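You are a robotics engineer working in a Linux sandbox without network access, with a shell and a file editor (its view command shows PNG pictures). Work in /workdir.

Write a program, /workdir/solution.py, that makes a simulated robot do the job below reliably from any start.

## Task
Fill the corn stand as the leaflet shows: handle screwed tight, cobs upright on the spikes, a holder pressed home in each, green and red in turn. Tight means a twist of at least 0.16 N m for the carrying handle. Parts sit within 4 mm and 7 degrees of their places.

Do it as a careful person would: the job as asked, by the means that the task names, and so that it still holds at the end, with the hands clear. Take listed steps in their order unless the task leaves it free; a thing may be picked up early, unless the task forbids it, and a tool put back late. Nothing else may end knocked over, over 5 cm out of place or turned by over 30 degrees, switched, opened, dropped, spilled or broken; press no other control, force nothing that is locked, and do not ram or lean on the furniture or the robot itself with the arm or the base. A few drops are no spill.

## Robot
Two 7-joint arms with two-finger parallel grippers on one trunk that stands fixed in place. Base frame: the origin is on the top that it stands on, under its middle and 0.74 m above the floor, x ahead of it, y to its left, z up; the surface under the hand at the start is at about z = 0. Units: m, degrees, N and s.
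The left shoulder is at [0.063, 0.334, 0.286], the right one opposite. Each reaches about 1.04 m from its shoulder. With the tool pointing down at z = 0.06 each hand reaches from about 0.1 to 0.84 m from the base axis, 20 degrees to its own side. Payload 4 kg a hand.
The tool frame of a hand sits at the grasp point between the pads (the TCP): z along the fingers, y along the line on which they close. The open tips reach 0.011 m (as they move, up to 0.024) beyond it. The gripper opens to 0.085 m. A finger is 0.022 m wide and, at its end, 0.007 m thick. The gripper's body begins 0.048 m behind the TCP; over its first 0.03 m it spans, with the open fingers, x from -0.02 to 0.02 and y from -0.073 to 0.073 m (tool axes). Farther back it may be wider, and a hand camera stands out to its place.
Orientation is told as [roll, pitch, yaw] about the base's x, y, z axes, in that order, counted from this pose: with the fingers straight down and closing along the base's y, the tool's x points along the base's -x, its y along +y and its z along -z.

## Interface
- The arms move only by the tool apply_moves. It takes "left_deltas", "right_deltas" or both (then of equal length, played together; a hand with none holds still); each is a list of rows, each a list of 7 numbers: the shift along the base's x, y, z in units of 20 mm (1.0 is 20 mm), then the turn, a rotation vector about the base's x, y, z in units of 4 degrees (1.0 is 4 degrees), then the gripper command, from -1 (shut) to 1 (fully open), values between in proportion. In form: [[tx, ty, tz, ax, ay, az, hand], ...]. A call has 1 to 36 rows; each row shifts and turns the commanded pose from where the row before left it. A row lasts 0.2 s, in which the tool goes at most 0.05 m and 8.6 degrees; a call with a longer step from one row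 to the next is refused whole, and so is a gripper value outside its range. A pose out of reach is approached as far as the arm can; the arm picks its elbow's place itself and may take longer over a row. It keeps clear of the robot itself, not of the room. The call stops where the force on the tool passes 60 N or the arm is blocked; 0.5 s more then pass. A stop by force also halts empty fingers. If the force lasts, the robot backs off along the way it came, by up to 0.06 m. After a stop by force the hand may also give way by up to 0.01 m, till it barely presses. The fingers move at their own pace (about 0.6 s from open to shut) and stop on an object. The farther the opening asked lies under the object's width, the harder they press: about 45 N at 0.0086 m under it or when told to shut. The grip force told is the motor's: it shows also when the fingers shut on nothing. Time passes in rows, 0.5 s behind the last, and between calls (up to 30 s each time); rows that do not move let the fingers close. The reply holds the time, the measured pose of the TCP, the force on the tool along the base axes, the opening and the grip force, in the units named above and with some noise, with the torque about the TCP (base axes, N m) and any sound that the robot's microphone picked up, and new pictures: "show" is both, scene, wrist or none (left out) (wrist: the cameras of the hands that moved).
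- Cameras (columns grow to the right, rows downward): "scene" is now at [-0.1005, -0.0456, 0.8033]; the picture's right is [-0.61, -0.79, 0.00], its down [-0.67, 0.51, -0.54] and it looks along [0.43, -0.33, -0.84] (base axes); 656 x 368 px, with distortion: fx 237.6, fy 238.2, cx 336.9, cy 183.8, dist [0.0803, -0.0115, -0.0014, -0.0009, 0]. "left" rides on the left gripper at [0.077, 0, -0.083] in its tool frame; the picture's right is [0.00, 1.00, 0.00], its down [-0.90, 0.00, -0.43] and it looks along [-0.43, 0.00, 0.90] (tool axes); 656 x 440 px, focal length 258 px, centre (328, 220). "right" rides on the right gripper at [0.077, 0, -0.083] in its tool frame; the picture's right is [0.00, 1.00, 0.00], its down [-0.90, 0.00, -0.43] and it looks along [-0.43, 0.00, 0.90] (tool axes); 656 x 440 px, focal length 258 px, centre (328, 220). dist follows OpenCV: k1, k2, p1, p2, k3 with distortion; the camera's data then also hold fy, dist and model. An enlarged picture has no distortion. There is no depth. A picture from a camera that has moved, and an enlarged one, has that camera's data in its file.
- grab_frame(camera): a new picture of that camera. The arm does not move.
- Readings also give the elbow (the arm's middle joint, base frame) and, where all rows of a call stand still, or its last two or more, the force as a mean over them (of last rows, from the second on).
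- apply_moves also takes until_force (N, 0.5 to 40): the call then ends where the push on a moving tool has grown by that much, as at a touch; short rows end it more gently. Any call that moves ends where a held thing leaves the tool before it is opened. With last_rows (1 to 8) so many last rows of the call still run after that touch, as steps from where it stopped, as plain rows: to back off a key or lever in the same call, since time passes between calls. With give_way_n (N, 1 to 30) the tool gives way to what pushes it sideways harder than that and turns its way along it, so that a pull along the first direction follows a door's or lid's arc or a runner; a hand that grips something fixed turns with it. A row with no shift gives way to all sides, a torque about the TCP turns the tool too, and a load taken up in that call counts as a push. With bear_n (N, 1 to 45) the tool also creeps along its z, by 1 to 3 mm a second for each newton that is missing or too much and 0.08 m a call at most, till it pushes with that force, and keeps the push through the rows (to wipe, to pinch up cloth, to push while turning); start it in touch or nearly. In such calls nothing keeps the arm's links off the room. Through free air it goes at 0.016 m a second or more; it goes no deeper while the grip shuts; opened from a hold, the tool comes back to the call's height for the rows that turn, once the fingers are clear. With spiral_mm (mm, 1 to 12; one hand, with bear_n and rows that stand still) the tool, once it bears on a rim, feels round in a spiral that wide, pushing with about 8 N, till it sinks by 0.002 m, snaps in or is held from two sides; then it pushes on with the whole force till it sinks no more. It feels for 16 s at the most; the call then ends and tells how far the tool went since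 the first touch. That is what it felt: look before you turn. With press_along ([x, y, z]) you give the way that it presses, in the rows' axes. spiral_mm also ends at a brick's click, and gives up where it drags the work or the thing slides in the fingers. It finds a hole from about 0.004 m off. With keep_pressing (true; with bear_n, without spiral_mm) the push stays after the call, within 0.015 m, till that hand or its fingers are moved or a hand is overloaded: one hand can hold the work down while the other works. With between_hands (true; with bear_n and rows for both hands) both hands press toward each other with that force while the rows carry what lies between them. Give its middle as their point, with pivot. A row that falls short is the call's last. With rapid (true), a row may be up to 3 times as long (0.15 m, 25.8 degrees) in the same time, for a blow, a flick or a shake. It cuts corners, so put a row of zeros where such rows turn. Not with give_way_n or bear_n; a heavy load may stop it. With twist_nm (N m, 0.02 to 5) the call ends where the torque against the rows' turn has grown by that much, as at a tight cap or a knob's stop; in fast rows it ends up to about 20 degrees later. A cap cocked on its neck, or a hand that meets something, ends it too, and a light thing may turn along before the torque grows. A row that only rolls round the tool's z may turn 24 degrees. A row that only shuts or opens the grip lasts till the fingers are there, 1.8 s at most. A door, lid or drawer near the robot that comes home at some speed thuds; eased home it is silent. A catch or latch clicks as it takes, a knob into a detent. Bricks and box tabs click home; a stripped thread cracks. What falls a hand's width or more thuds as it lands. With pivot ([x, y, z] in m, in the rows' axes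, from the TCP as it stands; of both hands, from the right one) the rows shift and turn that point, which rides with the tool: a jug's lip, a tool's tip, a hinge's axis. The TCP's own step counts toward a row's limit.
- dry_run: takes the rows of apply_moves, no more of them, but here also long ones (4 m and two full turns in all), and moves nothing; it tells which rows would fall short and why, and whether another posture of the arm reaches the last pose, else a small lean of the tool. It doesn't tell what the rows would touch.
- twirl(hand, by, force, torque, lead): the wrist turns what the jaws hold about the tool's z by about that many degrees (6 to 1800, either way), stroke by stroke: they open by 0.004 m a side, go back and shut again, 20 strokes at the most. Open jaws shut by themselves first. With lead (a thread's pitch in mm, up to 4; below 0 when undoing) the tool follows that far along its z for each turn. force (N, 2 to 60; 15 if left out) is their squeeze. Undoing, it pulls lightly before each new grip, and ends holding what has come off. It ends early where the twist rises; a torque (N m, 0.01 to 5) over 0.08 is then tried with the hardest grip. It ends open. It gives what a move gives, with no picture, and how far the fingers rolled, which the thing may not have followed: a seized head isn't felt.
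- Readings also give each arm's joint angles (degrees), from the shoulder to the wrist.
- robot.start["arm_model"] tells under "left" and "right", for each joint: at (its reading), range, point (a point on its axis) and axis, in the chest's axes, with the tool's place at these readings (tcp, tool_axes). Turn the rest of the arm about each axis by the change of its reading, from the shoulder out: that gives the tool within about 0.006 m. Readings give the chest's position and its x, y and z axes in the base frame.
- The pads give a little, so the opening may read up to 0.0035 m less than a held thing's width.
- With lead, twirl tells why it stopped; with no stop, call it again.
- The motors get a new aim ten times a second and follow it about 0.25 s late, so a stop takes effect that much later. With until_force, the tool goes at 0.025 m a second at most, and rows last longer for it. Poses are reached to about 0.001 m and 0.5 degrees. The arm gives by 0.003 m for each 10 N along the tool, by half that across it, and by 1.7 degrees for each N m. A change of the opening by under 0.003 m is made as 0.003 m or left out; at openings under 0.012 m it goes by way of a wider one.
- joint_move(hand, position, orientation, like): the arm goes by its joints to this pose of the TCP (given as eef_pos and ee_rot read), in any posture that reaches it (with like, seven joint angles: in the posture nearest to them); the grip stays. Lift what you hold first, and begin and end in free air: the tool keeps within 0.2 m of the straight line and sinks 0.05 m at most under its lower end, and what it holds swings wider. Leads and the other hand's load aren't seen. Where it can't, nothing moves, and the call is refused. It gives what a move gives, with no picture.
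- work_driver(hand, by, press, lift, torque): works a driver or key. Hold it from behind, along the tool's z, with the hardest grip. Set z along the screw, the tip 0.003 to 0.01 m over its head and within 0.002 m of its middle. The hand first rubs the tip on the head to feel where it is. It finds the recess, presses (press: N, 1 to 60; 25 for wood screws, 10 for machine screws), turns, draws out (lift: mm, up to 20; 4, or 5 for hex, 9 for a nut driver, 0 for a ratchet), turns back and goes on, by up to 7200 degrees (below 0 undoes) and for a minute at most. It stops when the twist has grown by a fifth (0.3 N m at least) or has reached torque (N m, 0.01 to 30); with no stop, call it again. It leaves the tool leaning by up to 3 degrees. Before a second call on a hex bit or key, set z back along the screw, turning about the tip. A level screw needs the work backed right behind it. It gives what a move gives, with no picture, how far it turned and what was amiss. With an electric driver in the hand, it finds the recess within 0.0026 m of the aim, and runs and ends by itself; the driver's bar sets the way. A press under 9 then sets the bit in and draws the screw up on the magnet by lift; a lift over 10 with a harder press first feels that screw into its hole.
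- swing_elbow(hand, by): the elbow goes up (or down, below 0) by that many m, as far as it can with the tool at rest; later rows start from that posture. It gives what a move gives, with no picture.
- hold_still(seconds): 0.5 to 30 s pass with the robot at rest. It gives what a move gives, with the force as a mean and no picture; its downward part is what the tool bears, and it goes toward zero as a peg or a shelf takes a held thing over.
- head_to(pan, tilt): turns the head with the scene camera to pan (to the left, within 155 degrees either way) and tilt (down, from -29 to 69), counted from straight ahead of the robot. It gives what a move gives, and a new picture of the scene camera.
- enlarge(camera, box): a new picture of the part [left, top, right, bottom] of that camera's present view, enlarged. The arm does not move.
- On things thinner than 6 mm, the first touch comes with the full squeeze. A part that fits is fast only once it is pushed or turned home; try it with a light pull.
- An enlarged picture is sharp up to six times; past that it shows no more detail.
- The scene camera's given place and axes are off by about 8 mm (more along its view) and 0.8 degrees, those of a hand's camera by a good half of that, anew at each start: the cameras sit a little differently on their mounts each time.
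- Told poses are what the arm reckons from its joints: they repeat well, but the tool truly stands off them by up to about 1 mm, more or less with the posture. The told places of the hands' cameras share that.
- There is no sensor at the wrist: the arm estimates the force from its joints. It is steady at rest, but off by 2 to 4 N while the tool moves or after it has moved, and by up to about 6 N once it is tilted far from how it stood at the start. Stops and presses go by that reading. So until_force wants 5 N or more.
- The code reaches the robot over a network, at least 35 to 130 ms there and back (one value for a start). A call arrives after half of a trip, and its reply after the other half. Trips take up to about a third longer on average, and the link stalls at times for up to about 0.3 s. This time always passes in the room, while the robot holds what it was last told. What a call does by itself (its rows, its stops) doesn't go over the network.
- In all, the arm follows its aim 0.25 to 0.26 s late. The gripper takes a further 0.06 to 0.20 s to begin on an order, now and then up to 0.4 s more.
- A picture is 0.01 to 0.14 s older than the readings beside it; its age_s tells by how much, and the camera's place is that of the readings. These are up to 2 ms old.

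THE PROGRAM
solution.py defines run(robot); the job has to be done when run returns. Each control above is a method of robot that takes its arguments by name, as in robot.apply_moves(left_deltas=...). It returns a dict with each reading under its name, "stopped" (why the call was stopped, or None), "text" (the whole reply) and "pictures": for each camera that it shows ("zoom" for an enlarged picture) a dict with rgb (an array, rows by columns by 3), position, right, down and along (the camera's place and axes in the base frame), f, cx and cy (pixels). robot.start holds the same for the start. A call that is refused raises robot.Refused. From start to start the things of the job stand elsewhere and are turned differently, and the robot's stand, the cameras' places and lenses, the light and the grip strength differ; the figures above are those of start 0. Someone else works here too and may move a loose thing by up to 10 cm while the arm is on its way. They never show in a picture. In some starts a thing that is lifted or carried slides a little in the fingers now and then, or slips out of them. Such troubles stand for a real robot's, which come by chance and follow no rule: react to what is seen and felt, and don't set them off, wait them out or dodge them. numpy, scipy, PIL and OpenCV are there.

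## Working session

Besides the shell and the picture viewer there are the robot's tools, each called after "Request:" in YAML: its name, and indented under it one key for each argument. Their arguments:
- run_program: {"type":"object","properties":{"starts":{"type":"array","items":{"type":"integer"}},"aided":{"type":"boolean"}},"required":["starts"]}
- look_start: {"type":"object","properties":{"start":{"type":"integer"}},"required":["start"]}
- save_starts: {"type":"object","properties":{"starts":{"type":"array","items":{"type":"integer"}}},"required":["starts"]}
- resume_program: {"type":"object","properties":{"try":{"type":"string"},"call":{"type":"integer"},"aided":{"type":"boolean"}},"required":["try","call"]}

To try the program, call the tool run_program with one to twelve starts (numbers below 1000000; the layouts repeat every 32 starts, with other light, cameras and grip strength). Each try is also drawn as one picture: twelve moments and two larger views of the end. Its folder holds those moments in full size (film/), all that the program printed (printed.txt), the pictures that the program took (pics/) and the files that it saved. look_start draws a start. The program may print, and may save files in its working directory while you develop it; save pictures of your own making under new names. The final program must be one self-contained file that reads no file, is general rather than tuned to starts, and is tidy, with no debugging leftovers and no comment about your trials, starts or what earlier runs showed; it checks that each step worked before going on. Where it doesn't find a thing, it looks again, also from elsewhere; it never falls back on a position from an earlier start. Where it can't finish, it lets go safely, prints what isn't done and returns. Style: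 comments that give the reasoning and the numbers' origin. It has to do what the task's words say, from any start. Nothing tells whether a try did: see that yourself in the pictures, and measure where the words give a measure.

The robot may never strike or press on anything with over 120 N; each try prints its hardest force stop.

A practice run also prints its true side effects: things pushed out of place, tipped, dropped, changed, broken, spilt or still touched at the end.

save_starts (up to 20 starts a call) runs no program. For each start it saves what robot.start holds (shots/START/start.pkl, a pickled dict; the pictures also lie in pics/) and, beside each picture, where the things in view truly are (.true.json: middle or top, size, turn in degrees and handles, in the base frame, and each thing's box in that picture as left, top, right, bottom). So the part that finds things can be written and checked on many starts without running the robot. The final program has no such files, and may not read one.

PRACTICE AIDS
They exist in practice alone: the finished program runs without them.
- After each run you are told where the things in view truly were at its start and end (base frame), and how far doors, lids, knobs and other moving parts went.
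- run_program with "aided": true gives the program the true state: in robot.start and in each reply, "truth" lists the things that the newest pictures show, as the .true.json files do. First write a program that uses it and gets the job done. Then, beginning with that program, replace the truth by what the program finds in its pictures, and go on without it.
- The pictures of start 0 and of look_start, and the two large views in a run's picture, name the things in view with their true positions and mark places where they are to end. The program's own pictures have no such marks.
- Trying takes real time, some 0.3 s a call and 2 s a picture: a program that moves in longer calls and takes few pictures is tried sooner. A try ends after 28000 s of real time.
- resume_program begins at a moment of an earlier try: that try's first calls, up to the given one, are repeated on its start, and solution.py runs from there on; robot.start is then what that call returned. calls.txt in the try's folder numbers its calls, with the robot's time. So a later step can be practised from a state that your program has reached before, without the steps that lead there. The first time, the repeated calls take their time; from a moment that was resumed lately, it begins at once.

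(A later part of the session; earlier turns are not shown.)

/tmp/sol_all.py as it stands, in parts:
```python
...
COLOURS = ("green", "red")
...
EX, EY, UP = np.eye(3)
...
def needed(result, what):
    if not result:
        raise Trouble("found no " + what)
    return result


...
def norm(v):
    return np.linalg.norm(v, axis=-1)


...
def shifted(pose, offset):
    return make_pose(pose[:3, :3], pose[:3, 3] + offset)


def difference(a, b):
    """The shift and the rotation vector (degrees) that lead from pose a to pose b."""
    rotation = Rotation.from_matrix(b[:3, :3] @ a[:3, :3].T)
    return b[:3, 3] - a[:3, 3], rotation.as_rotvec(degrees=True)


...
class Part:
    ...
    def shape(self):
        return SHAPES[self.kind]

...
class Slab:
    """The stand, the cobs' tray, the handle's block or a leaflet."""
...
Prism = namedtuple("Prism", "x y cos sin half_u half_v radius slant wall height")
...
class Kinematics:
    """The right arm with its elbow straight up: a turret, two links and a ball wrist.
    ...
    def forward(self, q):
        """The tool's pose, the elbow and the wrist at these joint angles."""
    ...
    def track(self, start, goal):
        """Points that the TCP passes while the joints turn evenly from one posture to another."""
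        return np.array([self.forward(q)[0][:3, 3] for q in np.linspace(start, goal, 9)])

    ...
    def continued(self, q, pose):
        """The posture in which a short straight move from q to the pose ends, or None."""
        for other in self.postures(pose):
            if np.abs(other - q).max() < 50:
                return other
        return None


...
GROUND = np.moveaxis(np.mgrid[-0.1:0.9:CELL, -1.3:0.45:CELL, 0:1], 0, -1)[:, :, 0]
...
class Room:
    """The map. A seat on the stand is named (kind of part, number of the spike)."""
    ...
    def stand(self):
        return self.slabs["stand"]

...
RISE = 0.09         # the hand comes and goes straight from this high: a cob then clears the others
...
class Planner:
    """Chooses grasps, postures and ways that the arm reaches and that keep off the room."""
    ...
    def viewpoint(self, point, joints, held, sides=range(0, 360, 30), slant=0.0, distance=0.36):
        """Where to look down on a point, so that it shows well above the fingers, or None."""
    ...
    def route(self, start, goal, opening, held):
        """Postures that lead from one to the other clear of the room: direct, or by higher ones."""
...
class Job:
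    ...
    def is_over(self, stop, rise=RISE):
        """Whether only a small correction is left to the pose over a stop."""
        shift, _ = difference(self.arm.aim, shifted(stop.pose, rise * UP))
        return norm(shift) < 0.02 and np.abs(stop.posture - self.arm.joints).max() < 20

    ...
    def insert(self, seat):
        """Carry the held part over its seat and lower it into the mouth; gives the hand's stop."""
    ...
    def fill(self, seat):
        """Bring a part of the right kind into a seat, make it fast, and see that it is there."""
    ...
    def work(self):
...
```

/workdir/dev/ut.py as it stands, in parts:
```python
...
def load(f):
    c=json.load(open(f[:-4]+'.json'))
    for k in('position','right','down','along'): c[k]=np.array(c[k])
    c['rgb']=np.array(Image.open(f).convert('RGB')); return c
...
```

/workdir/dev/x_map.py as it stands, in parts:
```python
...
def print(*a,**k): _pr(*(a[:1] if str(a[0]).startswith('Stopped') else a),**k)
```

View /tmp/pm.png

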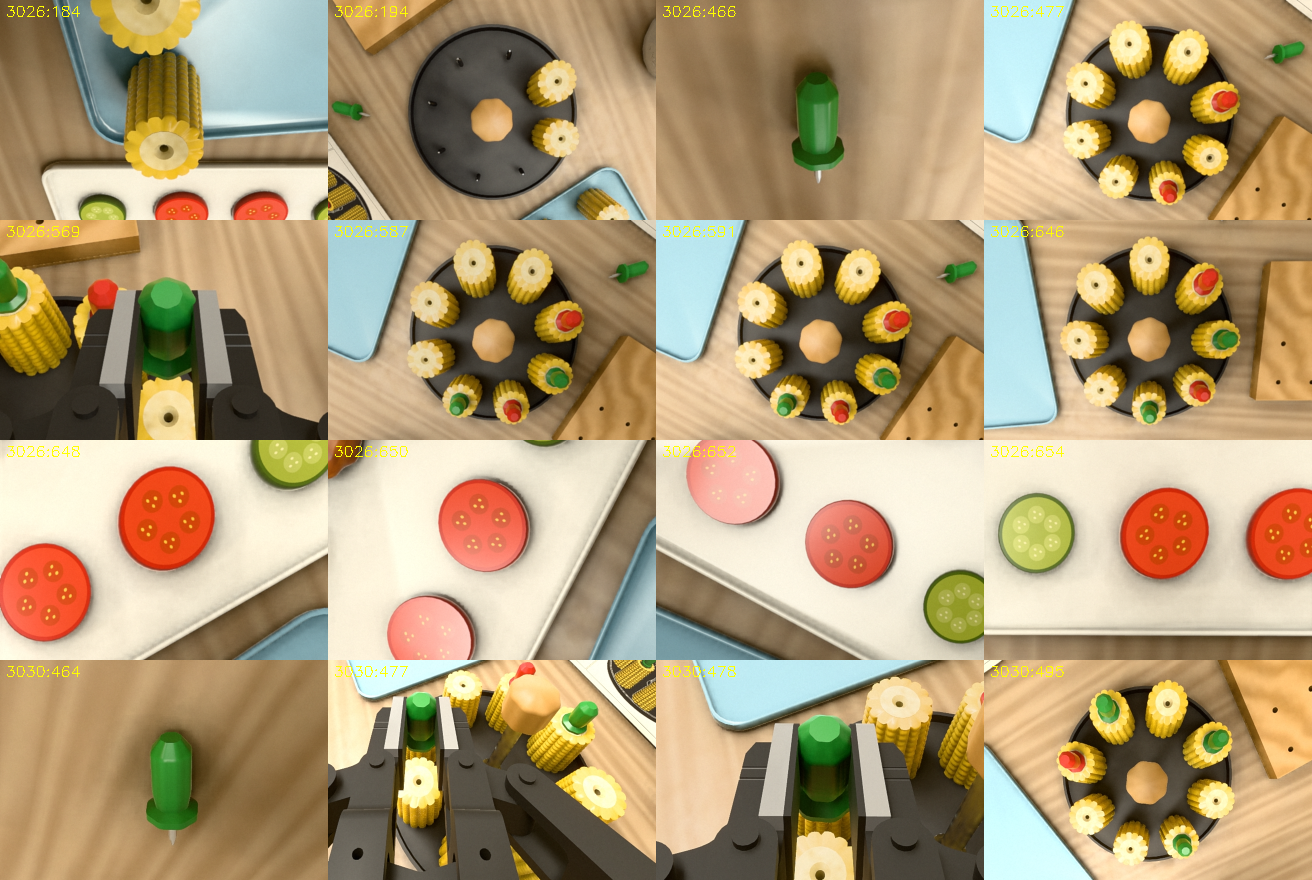

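```bash
cd /workdir; cat > dev/t_roll.py <<'E'
import glob,re,pickle,numpy as np,sys
sys.path.insert(0,'/workdir/dev')
from lib import *
K=Kinematics(pickle.load(open('/workdir/shots/1023/start.pkl','rb')))
def vec(s): return np.array([float(x) for x in s.split()])
rx=r'(cob|green|red|handle)\(\[([^\]]*)\]'
inj={}
for d in sorted(glob.glob('/workdir/runs/0[2-9]*')):
    try: L=open(d+'/log.txt').read().splitlines()
    except Exception: continue
    def maps(i,step):
        j=i
        while 0<=j<len(L) and 'map_room ->' not in L[j]: j+=step
        out=[]
        for l in L[j+1:j+25]:
            if '>' in l: break
            m=re.search(rx,l)
            if m: out.append((m[1],vec(m[2])))
        return out
    for i,l in enumerate(L):
        real='STOP joint_move' in l and 'left the tool' in l
        if not(real or 'INJECT' in l): continue
        m=re.search(rx,l if not real else next(x for x in L[i::-1] if '>pick' in x)); k,p=m[1],vec(m[2])
        new=[q for kk,q in maps(i,1) if kk==k and not any(k2==k and norm(q-q2)<8 for k2,q2 in maps(i,-1))]
        q=min(new,key=lambda q:norm(q-p),default=None)
        if real: print(d[14:],k,'picked',p.round(),'found',None if q is None else q.round())
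        elif q is not None: inj.setdefault((k in COLOURS,l.split()[2]),[]).append((norm((q-p)[:2]),p[2]))
for k,v in inj.items(): v=np.array(v); print(k,len(v),'dist',np.percentile(v[:,0],[50,80,100]).round(),'z',np.percentile(v[:,1],[50,80,100]).round())
v=np.array(inj[(True,'travel')]); print(v[np.argsort(v[:,1])].round().T)
E
python dev/t_roll.py; cat > solution.py <<'E'
def run(robot):
    s=robot.start
    print({k:s[k] for k in ('t','right_eef_pos','right_joint angles','right_opening','stopped')})
E
```

```text
020_start67 green picked [ 298. -737.   24.] found [ 254. -735.   24.]
020_start67 green picked [ 254. -735.   24.] found None
020_start70 cob picked [ 383. -255.    4.] found [ 397. -275.    4.]
020_start72 red picked [ 243. -823.   11.] found [ 478. -794.   11.]
032_start68 green picked [ 181. -726.   11.] found [ 308. -801.   11.]
032_start78 cob picked [ 274. -390.    4.] found [ 306. -393.   26.]
033_start84 red picked [ 468. -290.   11.] found [ 165. -676.   11.]
033_start84 red picked [ 194. -660.   11.] found [  71. -914.   11.]
034_start69 handle picked [  163. -1064.    11.] found [   45. -1178.    11.]
(False, 'travel') 44 dist [ 26.  43. 281.] z [120. 146. 326.]
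(True, 'travel') 38 dist [ 79. 137. 227.] z [107. 138. 294.]
(True, 'lift') 18 dist [100. 120. 151.] z [71. 82. 87.]
(True, 'seat') 7 dist [ 70. 128. 656.] z [ 71. 135. 154.]
(False, 'lift') 4 dist [21. 33. 43.] z [68. 84. 98.]
(False, 'seat') 1 dist [73. 73. 73.] z [77. 77. 77.]
[[  5.  30.  13. 227.  96.  10.  49.  91. 119.  16.  57. 126.  55.  68.  14.  10.  23.  81.  77. 128.  24. 127. 143.  23.  98.  97.  50. 117.  51. 123. 155.  73. 151.
   34. 227. 180. 176. 187.]
 [ 34.  43.  67.  70.  71.  74.  97.  99. 100. 101. 101. 101. 101. 101. 101. 102. 103. 103. 106. 107. 108. 108. 111. 119. 124. 126. 126. 128. 129. 130. 144. 148. 151.
  153. 168. 169. 291. 294.]]
```

Request:
resume_program:
  try: "039_start3026"
  call: 49
  aided: true

```text
start 3026: the program ran to its end; ended at 158 s after 0 calls; force stops 0; side effects: none; picture: runs/040_start3026/film.png
truly, at the start (base frame, m): corn stand middle [0.31, -0.37, 0.02], turned -90.0 degrees; corn cob middle [0.231, -0.059, 0.038], turned -85.0 degrees; corn cob middle [0.237, -0.127, 0.038], turned -45.0 degrees; corn cob middle [0.243, -0.194, 0.038], turned -5.0 degrees; corn cob middle [0.313, -0.052, 0.038], turned 35.0 degrees; corn cob middle [0.324, -0.187, 0.038], turned 75.0 degrees; corn cob middle [0.394, -0.045, 0.038], turned 115.0 degrees; corn cob middle [0.4, -0.113, 0.038], turned 155.0 degrees; corn cob middle [0.406, -0.18, 0.038], turned -165.0 degrees; carrying handle middle [0.37, -0.61, 0.101], turned 90.0 degrees; green corn holder middle [0.473, -0.675, 0.01], turned -45.0 degrees; green corn holder middle [0.125, -0.72, 0.01], turned 135.0 degrees; green corn holder middle [0.464, -0.473, 0.01], turned -98.0 degrees; green corn holder middle [0.074, -0.566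, 0.01], turned -147.0 degrees; red corn holder middle [0.277, -0.497, 0.01], turned -38.0 degrees; red corn holder middle [0.267, -0.787, 0.01], turned -79.0 degrees
truly, at the end (base frame, m): corn stand middle [0.31, -0.37, 0.02], turned -90.0 degrees; corn cob middle [0.231, -0.059, 0.038], turned -85.0 degrees; corn cob middle [0.237, -0.127, 0.038], turned -45.0 degrees; corn cob middle [0.243, -0.194, 0.038], turned -5.0 degrees; corn cob middle [0.313, -0.052, 0.038], turned 35.0 degrees; corn cob middle [0.324, -0.187, 0.038], turned 75.0 degrees; corn cob middle [0.394, -0.045, 0.038], turned 115.0 degrees; corn cob middle [0.4, -0.113, 0.038], turned 155.0 degrees; corn cob middle [0.406, -0.18, 0.038], turned -165.0 degrees; carrying handle middle [0.37, -0.61, 0.101], turned 90.0 degrees; green corn holder middle [0.473, -0.675, 0.01], turned -45.0 degrees; green corn holder middle [0.125, -0.72, 0.01], turned 135.0 degrees; green corn holder middle [0.464, -0.473, 0.01], turned -98.0 degrees; green corn holder middle [0.074, -0.566, 0.01], turned -147.0 degrees; red corn holder middle [0.062, -0.86, 0.011], turned 97.0 degrees; red corn holder middle [0.166, -0.573, 0.01], turned -2.0 degrees
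{'t': 158.5, 'right_eef_pos': [0.2539, -0.6462, 0.1574], 'right_joint angles': [-55.4, 17.7, 3.2, 116.8, -0.2, 42.2, -30.7], 'right_opening': 0.0, 'stopped': 'stopped (right hand): the held thing left the tool; the commanded pose is now the measured one'}
```

```bash
cd /workdir; cp dev/solution_038.py solution.py
```

```text
(no output)
```

```bash
cd /workdir; cat > /tmp/c.py <<'E'
import sys; sys.path.insert(0,'/workdir/dev')
from lib import *
K=Kinematics(pickle.load(open('/workdir/shots/1023/start.pkl','rb')))
R=[]
for f in sorted(glob.glob('/workdir/runs/03[2-6]*/jm.pkl')):
    for q0,like,q1,dt,e in pickle.load(open(f,'rb')):
        if q1 is None or e>.003: continue
        R.append((np.abs(q1-q0).max(),norm(np.diff(K.track(q0,q1),axis=0)).sum(),norm(difference(K.forward(q0)[0],K.forward(q1)[0])[1]),dt))
R=np.array(R)
for lo,hi in ((0,.01),(.01,.02),(.02,.03),(.03,.045),(.045,.06),(.06,.1),(.1,.15),(.15,.2),(.2,.3),(.3,.5)):
    S=R[(R[:,1]>=lo)&(R[:,1]<hi)&(R[:,0]<400*hi)]
    if len(S): print(lo,hi,len(S),'deg',np.median(S[:,0]).round(),'dt',np.percentile(S[:,3],[0,10,50,90]).round(2))
for lo,hi in ((0,5),(5,10),(10,20),(20,40),(40,80),(80,160)):
    S=R[(R[:,0]>=lo)&(R[:,0]<hi)]
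    if len(S): print(lo,hi,len(S),'len',np.median(S[:,1]).round(3),'dt',np.percentile(S[:,3],[0,10,50,90]).round(2))
E
python /tmp/c.py; cat dev/t_plan.py; cat dev/x_res.py dev/x_wedge.py
```

```text
0 0.01 1 deg 1.0 dt [1. 1. 1. 1.]
0.01 0.02 2 deg 2.0 dt [1.   1.03 1.15 1.27]
0.02 0.03 13 deg 5.0 dt [1.  1.1 1.3 1.7]
0.03 0.045 44 deg 13.0 dt [1.2  1.3  1.5  2.04]
0.045 0.06 48 deg 17.0 dt [1.2  1.4  1.8  3.42]
0.06 0.1 702 deg 15.0 dt [1.   1.4  1.8  2.59]
0.1 0.15 955 deg 27.0 dt [1.4 1.8 2.4 4. ]
0.15 0.2 1679 deg 30.0 dt [1.5 2.1 2.5 4. ]
0.2 0.3 2414 deg 36.0 dt [1.5 2.3 2.8 4.9]
0.3 0.5 2066 deg 68.0 dt [2.3 3.1 4.5 8.3]
0 5 12 len 0.023 dt [1.   1.   1.25 1.59]
5 10 114 len 0.07 dt [1.   1.13 1.5  2.91]
10 20 722 len 0.071 dt [1.2 1.5 1.8 2.4]
20 40 3773 len 0.183 dt [1.6 2.1 2.4 3.1]
40 80 3259 len 0.294 dt [2.5 3.1 4.  6.1]
80 160 1007 len 0.301 dt [4.4  5.1  6.4  9.14]
from rl import *
from multiprocessing import Pool
import sol_all,types
ST=pickle.load(open('/workdir/shots/0/start.pkl','rb')); K=Kinematics(ST); D=pickle.load(open('rooms.pkl','rb'))
class FArm:
    def __init__(s): s.joints=np.array([0,4,0,85,0,81,0.]); s.aim=s.pose=K.forward(s.joints)[0]; s.opening=s.jaws=.085; s.force=np.zeros(3); s.t=s.z=0; s.legs=0
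    def grip(s,o): s.jaws=o; s.opening=o if o else max(s.opening-.016,.0156)
    def line(s,g,*a,**k):
        q=K.continued(s.joints,g)
        if q is not None: s.joints=q
        s.aim=s.pose=g
    def rows(s,*a,**k): pass
    def swing(s,g,q): s.z=max(s.z,g[2,3]); s.t+=1+np.abs(q-s.joints).max()/20; s.legs+=1; s.joints=q; s.aim=s.pose=g
class F(Job):
    def __init__(s,R):
        s.room=R; s.kinematics=K; s.planner=Planner(K,R); s.arm=FArm(); s.held=None; s.o=[]; s.robot=types.SimpleNamespace(Refused=KeyError)
    def look_again(s,p): return p
    def look(s,*a): return None
    def stand_in_place(s): return True
    def measure_held(s): pass
    def screw_tight(s,*a): pass
    def start_thread(s,*a): return True
    def review(s,seat): s.room.filled.append(seat); s.inspect_stand(); return 0
    def inspect_stand(s): s.travel(needed(s.planner.viewpoint(s.room.stand.middle,s.arm.joints,s.held),'view'),0.)
    def lower(s,g): s.arm.line(g); return 0
    def find_near(s,p): s.room.loose.append(resting(p.kind,p.foot+BELLY[p.kind]*p.axis,0,None if p.upright else bearing(p.axis))); s.o.append('SHIFT%s(%.0f)'%(p.kind[0],s.grasp.cost)); return s.room.loose[-1]
    def insert(s,seat):
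        h=s.held; s.arm.z=0; st=Job.insert(s,seat); s.o.append('%s%d:%d/%.0f%s'%(seat[0][0],seat[1],round(np.degrees(np.arctan2(h.axis[0],-h.axis[2]))),s.grasp.cost,'z%.0f'%(s.arm.z*100)*int(s.arm.z>.25))); return st
    def map_room(s): pass
    def press(s,*a): s.arm.snapped=True
    def finish(s,*a): pass
    def park_left_arm(s): pass
    def persist(s,*a):
        try: a and s.fill(*a)
        except Trouble as e:
            s.o.append('!!%s %s!!'%(a,e)); s.held=None
            if a and a[0] not in s.room.filled: s.room.filled.append(a[0])
def one(k):
    J=F(D[k]); t=time.time(); J.work(); print(k,'cpu %.0f t %.0f'%(time.time()-t,J.arm.t),' '.join(o for o in J.o if not o.endswith(':0/0')),flush=True)
if __name__=='__main__': Pool(2).map(one,[int(a) for a in sys.argv[1:]] or sorted(D),1)
def resumed(robot, run, call):
    s=robot.start
    s['pictures']={'right':robot.r.grab_frame(camera='right')['pictures']['right']}
    if 'arm_model' not in s: s['arm_model']=pickle.load(open('/workdir/shots/0/start.pkl','rb'))['arm_model']
    J=Job(robot); l=[l for l in pickle.load(open(f'/workdir/runs/{run}/log.pkl','rb')) if l['call']<=call][-1]; R=J.room
    J.camera.mount,J.camera.gains,J.calibrated=l['mount'],l['gains'],True
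    R.scenery=[Prism(*(p if len(p)==10 else np.insert(p,8,np.inf))) for p in l['scenery']]; R.filled=l['filled']; R.far_end=.52; R.slabs={k:Slab(k,p) for k,p in l['slabs'].items()}; R.loose=[Part(**p) for p in l['loose']]
    J.held=l['held'] and Part(**l['held'])
    if J.held: J.arm.jaws=0.
    return J
import os
_rng=np.random.default_rng(int(os.getcwd().split('start')[-1]) if 'start' in os.getcwd() else 0)
_G={}; _sg=shifting_grasp
def shifting_grasp(part,*v):
    s=_sg(part,*v)
    if s: _G[s.pose.tobytes()]=(v,s.cost)
    return s
def _desc(s):
    v,c=_G.get(s.pose.tobytes(),((0,0),-1)); v=np.array(list(v)+[0,0,0,.012][len(v)-2:])
    return 'sk%.0f le%.0f ro%.0f al%.1f ed%.0f in%.0f'%tuple(v*[1,1,1,1,1000,1000])+' c%.1f/%.1f'%(c,s.cost)
def _wedged(J,part):
    R=J.room; O=R.obstacles(part); rng=_rng
    def pen(p):
        sh=np.array(p.shape); lv=np.linspace(0,sh[-1,1],30); P=np.vstack([rings(zip(np.interp(lv,sh[:,1],sh[:,0]),lv),p.foot,p.axis,16).reshape(-1,3),p.nose]); return prism_distance(O,P[P[:,2]>p.lowest+.003]).min()<.0015
    while True:
        pt=R.stand.middle+np.array([rng.normal(0,.1),rng.normal(-.1,.25),0]); floor=max([s.prisms()[0][-1] for s in R.slabs.values() if s.covers(pt)],default=0)
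        d=rng.uniform(0,360); p=resting(part.kind,pt,floor,d)
        if floor>.02 or pen(p): continue
        for i in range(100):
            q=p.moved(make_pose(np.eye(3),.001*heading(d+90)))
            if pen(q): break
            p=q
        for m in range(int(rng.uniform(0,60))):
            qs=[q for q in [p.moved(turn_about(e,turn(UP,s),0*UP)) for e,s in ((p.nose,1),(p.top,-1))] if not pen(q)]
            if qs: p=qs[0]
        if p.middle[0]<.05 or p.middle[1]>-.05 or p.middle[0]>.55: continue
        i=R.loose.index(part); R.loose[i]=p
        J.planner.knacks=[]; g=cost_of(J.planner.shifting(p,HANGING,thorough=False))>6 and J.planner.shifting(p,HANGING)
        R.loose[i]=part
        if g:
            def plan(cur):
                m=turn_about(p.belly,turn(UP,bearing(cur.axis)-bearing(p.axis)),cur.belly-p.belly)
                return J.planner.choose([g._replace(pose=m@g.pose,cost=0)],R.obstacles(cur),J.arm.joints)
            if plan(part): return p,g,plan
def _step(J,kind):
    R=J.room; part=min([p for p in R.loose if p.kind==kind],key=lambda p:p.upright*99+min(J.planner.awkwardness(p),50))
    if part.upright:
        spot=R.free_spots()[0]; out=bearing(spot-J.kinematics.shoulder)
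        pt=part.foot+(.045 if kind=='cob' else .1335)*UP
        J.pick(part,lambda p:J.planner.choose([Stop(pinch(leaning(s,45),pt,WIDTH[kind],.012),WIDTH[kind]+.016,0) for s in range(0,360,15)],R.obstacles(p),J.arm.joints))
        st=[]
        for s in range(0,360,15):
            l=resting(kind,spot,0.,s); rot=leaning(s,-45); st.append(Stop(make_pose(rot,l.belly+.002*UP-rot@J.held.belly),WIDTH[kind]+.016,0))
        s=needed(J.planner.choose(st,R.obstacles(),J.arm.joints),'tip'); l=J.held.moved(s.pose); J.put_down(s); part=resting(kind,l.belly,0.,bearing(l.axis)); R.loose.append(part)
    def lay(part):
        J.pick(part,J.plan_shifting); print('   took',_desc(J.grasp),'op %.1f'%(J.arm.opening*1000))
        stop=needed(J.planner.lay_down(J.origin,J.grasp,J.arm.joints),'spot'); J.put_down(stop)
        laid=J.origin.moved(stop.pose@np.linalg.inv(J.grasp.pose)); R.loose.append(resting(kind,laid.belly,0.,bearing(laid.axis))); return R.loose[-1]
    if J.planner.awkwardness(part)>3: part=lay(part)
    p,g,plan=_wedged(J,part); print('t%.0f'%J.arm.reading['t'],kind,(p.middle*1000).round(),_desc(g),end=' ')
    J.pick(part,plan); print('op %.1f'%(J.arm.opening*1000),end=''); J.put_down(g); R.add(p); lay(p)
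def _work(J):
    J.park_left_arm()
    for kind in ['red','green','cob','red','green','cob','handle','red','cob','green','handle','red','handle']:
        J.persist(lambda:_step(J,kind))
Job.work=_work
```

```bash
cd /workdir; for d in runs/0*; do s=${d##*start}; if [ $((s%32)) = 3 ] && [ -f $d/log.txt ]; then echo "$d: $(grep 'block(' $d/log.txt | sed 's/.*block(//; s/ m0.*//; s/  */ /g' | tr '\n' ' ')"; fi; done; cat dev/x_pull.py | head -40; awk '$1>150 && $1<420' runs/032_start67/log.txt | grep "look_again\|rise\|!free\|lower" | sed 's/  */ /g' | cut -c1-170 | head -24
cat > dev/t_plan.py <<'E'
import sys; sys.path.insert(0,'/workdir/dev')
from rl import *
from multiprocessing import Pool
import types
K=Kinematics(pickle.load(open('/workdir/shots/0/start.pkl','rb')))
def room(l):
    R=Room(K.shoulder); R.scenery=[Prism(*(p if len(p)==10 else np.insert(p,8,np.inf))) for p in l['scenery']]; R.filled=list(l['filled']); R.far_end=.52; R.slabs={k:Slab(k,p) for k,p in l['slabs'].items()}; R.loose=[Part(**p) for p in l['loose']]; R.bare=np.ones(GROUND.shape[:2]); return R
D={}
for d in sorted(glob.glob('/workdir/runs/0[23]*/log.pkl')):
    try: D[int(d.split('start')[1].split('/')[0])%32]=room(next(l for l in pickle.load(open(d,'rb')) if l['tag']=='look_again' and len(l['loose'])==17))
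    except Exception: pass
class FArm:
    def __init__(s): s.joints=np.array([0,4,0,85,0,81,0.]); s.aim=s.pose=K.forward(s.joints)[0]; s.opening=s.jaws=.085; s.force=np.zeros(3)
    def grip(s,o): s.jaws=o; s.opening=o if o else max(s.opening-.016,.0156)
    def line(s,g,*a,**k):
        q=K.continued(s.joints,g)
        if q is not None: s.joints=q
        s.aim=s.pose=g
    def rows(s,*a,**k): pass
class F(Job):
    def __init__(s,R):
        s.room=R; s.kinematics=K; s.planner=Planner(K,R); s.arm=FArm(); s.held=None; s.o=[]; s.C=[]; s.fast=set(); s.flips=0
    def travel(s,stop,rise=RISE):
        g=shifted(stop.pose,rise*UP)
        if not s.is_over(stop,rise):
            r=[s.arm.joints]+list(s.planner.route(s.arm.joints,stop.posture,s.arm.opening,s.held)); P=np.vstack([np.linspace(a,b,20) for a,b in zip(r,r[1:])]); T=np.array([K.forward(q)[0][:3,3] for q in P]); flip=r[0][5]*r[-1][5]<0; s.flips+=flip
            if s.held: s.C.append((s.held.kind in COLOURS,flip,norm(np.diff(T,axis=0)).sum(),T[:,2].max(),T[:,2].mean(),np.abs(np.diff(P,axis=0)).max(1).sum(),s.grasp.cost,stop.cost))
        s.arm.joints=stop.posture; s.arm.aim=s.arm.pose=g
    def look_again(s,p): return p
    def stand_in_place(s): return True
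    def measure_held(s,*a): pass
    def screw_tight(s,*a): pass
    def check_width(s,*a): pass
    def review(s,*seats): s.room.filled+=[x for x in seats if x not in s.room.filled]; s.inspect_stand(); return []
    def inspect_stand(s): s.travel(needed(s.planner.viewpoint(s.room.stand.middle,s.arm.joints,s.held),'view'),0.)
    def lower(s,g): s.arm.line(g); return 0
    def shift(s,p): s.o.append('shift'); Job.shift(s,p)
    def press(s,*a): s.arm.snapped=True
    def park_left_arm(s): pass
    def persist(s,step,*a):
        try: a and s.fill(*a)
        except Trouble as e:
            s.o.append('!!%s %s!!'%(a,e)); s.held=None
            if a and a[0] not in s.room.filled: s.room.filled.append(a[0])
def one(k):
    J=F(D[k]); t=time.time(); J.work(); return k,J.o,J.C,J.flips,time.time()-t
if __name__=='__main__':
    R=Pool(2).map(one,[int(a) for a in sys.argv[1:]] or sorted(D),1); C=np.array(sum((r[2] for r in R),[]))
    print(len(R),'layouts; shifts',sum(r[1].count('shift') for r in R),'flips',sum(r[3] for r in R),'cpu',np.mean([r[4] for r in R]).round(),[(r[0],o) for r in R for o in r[1] if o!='shift'])
    print('holder flip length top meanz deg graspcost seatcost')
    for h in (0,1): print((C[:,0]==h).sum(),C[C[:,0]==h].mean(0).round(3),np.percentile(C[C[:,0]==h],90,axis=0).round(3))
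E
time python dev/t_plan.py
```

```text
runs/020_start67: [ 316.4 -808.1] 0.4 [ 302.2 -790.8] 24.3 [ 333.4 -764.9] 1.7 [203.6 442.4] -125.4 [ 333.3 -765.5] 1.8 [200.1 438.7] -124.9 [ 333.9 -766.8] 1.0 [202.7 442.5] -124.3 [ 332.8 -765.1] 2.5 [200.2 439.7] -125.5 
runs/024_start67: 
runs/025_start67: 
runs/026_start67: 
runs/027_start3: 
runs/027_start67: 
runs/028_start3: 
runs/029_start3: 
runs/029_start35: 
runs/029_start67: 
runs/030_start3: 
runs/030_start35: 
runs/030_start67: 
runs/032_start67: [ 316. -808.5] 0.0 [ 327.5 -803.9] 8.5 
import os
def _run(robot):
    J=Job(robot); A=J.arm; z3=np.zeros(3); k=int(os.getcwd().split('start')[-1])//32
    t=[t for t in robot.start['truth'] if 'holder' in t['name'] and t['tilt']<20][0]; c=np.array(t['centre'])
    def tr():
        r=robot.grab_frame(camera='right'); t=[t for t in r['truth'] if 'holder' in t['name']]; h=[t for t in r['truth'] if 'handle' in t['name']]
        t=min(t,key=lambda t:norm(np.array(t['centre'])-A.pose[:3,3])); hc=np.array(h[0]['centre']) if h else np.array([.37,-.81,0])
        return ((t['centre']-c)*1000).round(),t['tilt'],t['yaw']-130,round(bearing(hc-t['centre'])-bearing(np.array([.37,-.81,0])-c)),hc
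    def play(rows,**k):
        A.reading=robot.apply_moves(right_deltas=[[*(np.array(s)/20.),*(np.array(w)/4.),g] for s,w,g in rows],**k)
        if A.reading['stopped']: print('   ',A.reading['stopped'][:80]); A.grip(.04)
        A.aim=A.pose
    A.jaws=.04; O=-.05
    g=make_pose(leaning(-120),at_height(c,.0585)); A.line(shifted(g,.2*UP)); t=tr()
    S=[(z3,z3,-1)]
    for i in range(14):
        A.line(make_pose(leaning(-120-60*(i%2)*(k==1)),g[:3,3]+t[0]/1000),.01)
        b=[(UP-at_height(t[0],0)/4,-UP*t[3]/4,-1)]*4
        W=[(z3,UP*12*s,-1) for s in (1,-1,-1,1)*2] if k==2 else S*8
        play(S*2+b+W+[(-UP*2,z3,-1)]+[(z3,z3,O)]*2); t=tr(); print(*t)
        if t[1]>30: break
    A.line(shifted(g,.2*UP)); robot.grab_frame(camera='right')
 251 rise -> None at [ 310.1 -569.3 242.6] F [ 1. -0. -2.] op 42.0
 258 PIC 66 look_again
 258 look_again green([ 297.9 -737.4 24. ] [0. 0. 1.] m0.74) -> green([ 298.7 -738.2 24. ] [0. 0. 1.] m0.76)
 265 lower [ 298.7 -738.2 60.5] -> 0.0001 at [ 298.4 -737.3 60.6] F [ 0. 1. -3.] op 38.7
 272 rise -> None at [ 298. -737.1 154.7] F [ 2. 1. -2.] op 40.0
 274 PIC 77 look_again
 274 look_again green([ 298.7 -738.2 24. ] [0. 0. 1.] m0.76) -> green([ 317.8 -741.7 24. ] [0. 0. 1.] m0.68)
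 281 lower [ 317.8 -741.7 60.5] -> 0.0004 at [ 317.7 -741.5 60.9] F [ 2. -1. -1.] op 40.0
 293 rise -> None at [ 298.9 -737.2 155.2] F [ 2. -1. -3.] op 40.0
 295 PIC 88 look_again
 306 look_again green([ 317.8 -741.7 24. ] [0. 0. 1.] m0.68) -> green([ 307.8 -739.1 34.8] [0. 0. 1.] m0.76)
 311 PIC 97 look_again
 311 look_again green([ 307.8 -739.1 34.8] [0. 0. 1.] m0.76) -> green([ 307.6 -738.8 34.8] [0. 0. 1.] m0.77)
 318 lower [ 307.6 -738.8 71.3] -> -0.0003 at [ 307.5 -739. 71. ] F [ 0. 0. -1.] op 39.6
 328 rise -> None at [ 297.2 -737.4 165.7] F [-0. -1. -1.] op 40.4
 329 PIC 108 look_again
 329 !look_again Trouble('the green part is not where it was seen')
 329 !free_holders Trouble('the green part is not where it was seen')
 417 PIC 143 look_again
 417 look_again cob([ 401.7 -304.1 4. ] [0. 0. 1.] m0.83) -> cob([ 401.8 -304.4 4. ] [0. 0. 1.] m0.87)
Still running in the background as job /tmp/bash_jobs.1000/09c94ddcf4a2 (pid 3258).
```

```bash
cd /workdir; ls; wc -l src/*.py; cat /tmp/bash_jobs.1000/09c94ddcf4a2/stdout | tail -50; cat /tmp/bash_jobs.1000/09c94ddcf4a2/rc
```

```text
dev
mk.sh
pics
runs
shots
solution.py
src
start0
stats.py
  291 src/a_head.py
  201 src/b_arm.py
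  255 src/c_camera.py
  403 src/d_room.py
  335 src/e_plan.py
  536 src/f_job.py
 2021 total
runs/028_start3: 
runs/029_start3: 
runs/029_start35: 
runs/029_start67: 
runs/030_start3: 
runs/030_start35: 
runs/030_start67: 
runs/032_start67: [ 316. -808.5] 0.0 [ 327.5 -803.9] 8.5 
import os
def _run(robot):
    J=Job(robot); A=J.arm; z3=np.zeros(3); k=int(os.getcwd().split('start')[-1])//32
    t=[t for t in robot.start['truth'] if 'holder' in t['name'] and t['tilt']<20][0]; c=np.array(t['centre'])
    def tr():
        r=robot.grab_frame(camera='right'); t=[t for t in r['truth'] if 'holder' in t['name']]; h=[t for t in r['truth'] if 'handle' in t['name']]
        t=min(t,key=lambda t:norm(np.array(t['centre'])-A.pose[:3,3])); hc=np.array(h[0]['centre']) if h else np.array([.37,-.81,0])
        return ((t['centre']-c)*1000).round(),t['tilt'],t['yaw']-130,round(bearing(hc-t['centre'])-bearing(np.array([.37,-.81,0])-c)),hc
    def play(rows,**k):
        A.reading=robot.apply_moves(right_deltas=[[*(np.array(s)/20.),*(np.array(w)/4.),g] for s,w,g in rows],**k)
        if A.reading['stopped']: print('   ',A.reading['stopped'][:80]); A.grip(.04)
        A.aim=A.pose
    A.jaws=.04; O=-.05
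    g=make_pose(leaning(-120),at_height(c,.0585)); A.line(shifted(g,.2*UP)); t=tr()
    S=[(z3,z3,-1)]
    for i in range(14):
        A.line(make_pose(leaning(-120-60*(i%2)*(k==1)),g[:3,3]+t[0]/1000),.01)
        b=[(UP-at_height(t[0],0)/4,-UP*t[3]/4,-1)]*4
        W=[(z3,UP*12*s,-1) for s in (1,-1,-1,1)*2] if k==2 else S*8
        play(S*2+b+W+[(-UP*2,z3,-1)]+[(z3,z3,O)]*2); t=tr(); print(*t)
        if t[1]>30: break
    A.line(shifted(g,.2*UP)); robot.grab_frame(camera='right')
 251 rise -> None at [ 310.1 -569.3 242.6] F [ 1. -0. -2.] op 42.0
 258 PIC 66 look_again
 258 look_again green([ 297.9 -737.4 24. ] [0. 0. 1.] m0.74) -> green([ 298.7 -738.2 24. ] [0. 0. 1.] m0.76)
 265 lower [ 298.7 -738.2 60.5] -> 0.0001 at [ 298.4 -737.3 60.6] F [ 0. 1. -3.] op 38.7
 272 rise -> None at [ 298. -737.1 154.7] F [ 2. 1. -2.] op 40.0
 274 PIC 77 look_again
 274 look_again green([ 298.7 -738.2 24. ] [0. 0. 1.] m0.76) -> green([ 317.8 -741.7 24. ] [0. 0. 1.] m0.68)
 281 lower [ 317.8 -741.7 60.5] -> 0.0004 at [ 317.7 -741.5 60.9] F [ 2. -1. -1.] op 40.0
 293 rise -> None at [ 298.9 -737.2 155.2] F [ 2. -1. -3.] op 40.0
 295 PIC 88 look_again
 306 look_again green([ 317.8 -741.7 24. ] [0. 0. 1.] m0.68) -> green([ 307.8 -739.1 34.8] [0. 0. 1.] m0.76)
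 311 PIC 97 look_again
 311 look_again green([ 307.8 -739.1 34.8] [0. 0. 1.] m0.76) -> green([ 307.6 -738.8 34.8] [0. 0. 1.] m0.77)
 318 lower [ 307.6 -738.8 71.3] -> -0.0003 at [ 307.5 -739. 71. ] F [ 0. 0. -1.] op 39.6
 328 rise -> None at [ 297.2 -737.4 165.7] F [-0. -1. -1.] op 40.4
 329 PIC 108 look_again
 329 !look_again Trouble('the green part is not where it was seen')
 329 !free_holders Trouble('the green part is not where it was seen')
 417 PIC 143 look_again
 417 look_again cob([ 401.7 -304.1 4. ] [0. 0. 1.] m0.83) -> cob([ 401.8 -304.4 4. ] [0. 0. 1.] m0.87)cat: /tmp/bash_jobs.1000/09c94ddcf4a2/rc: No such file or directory
```

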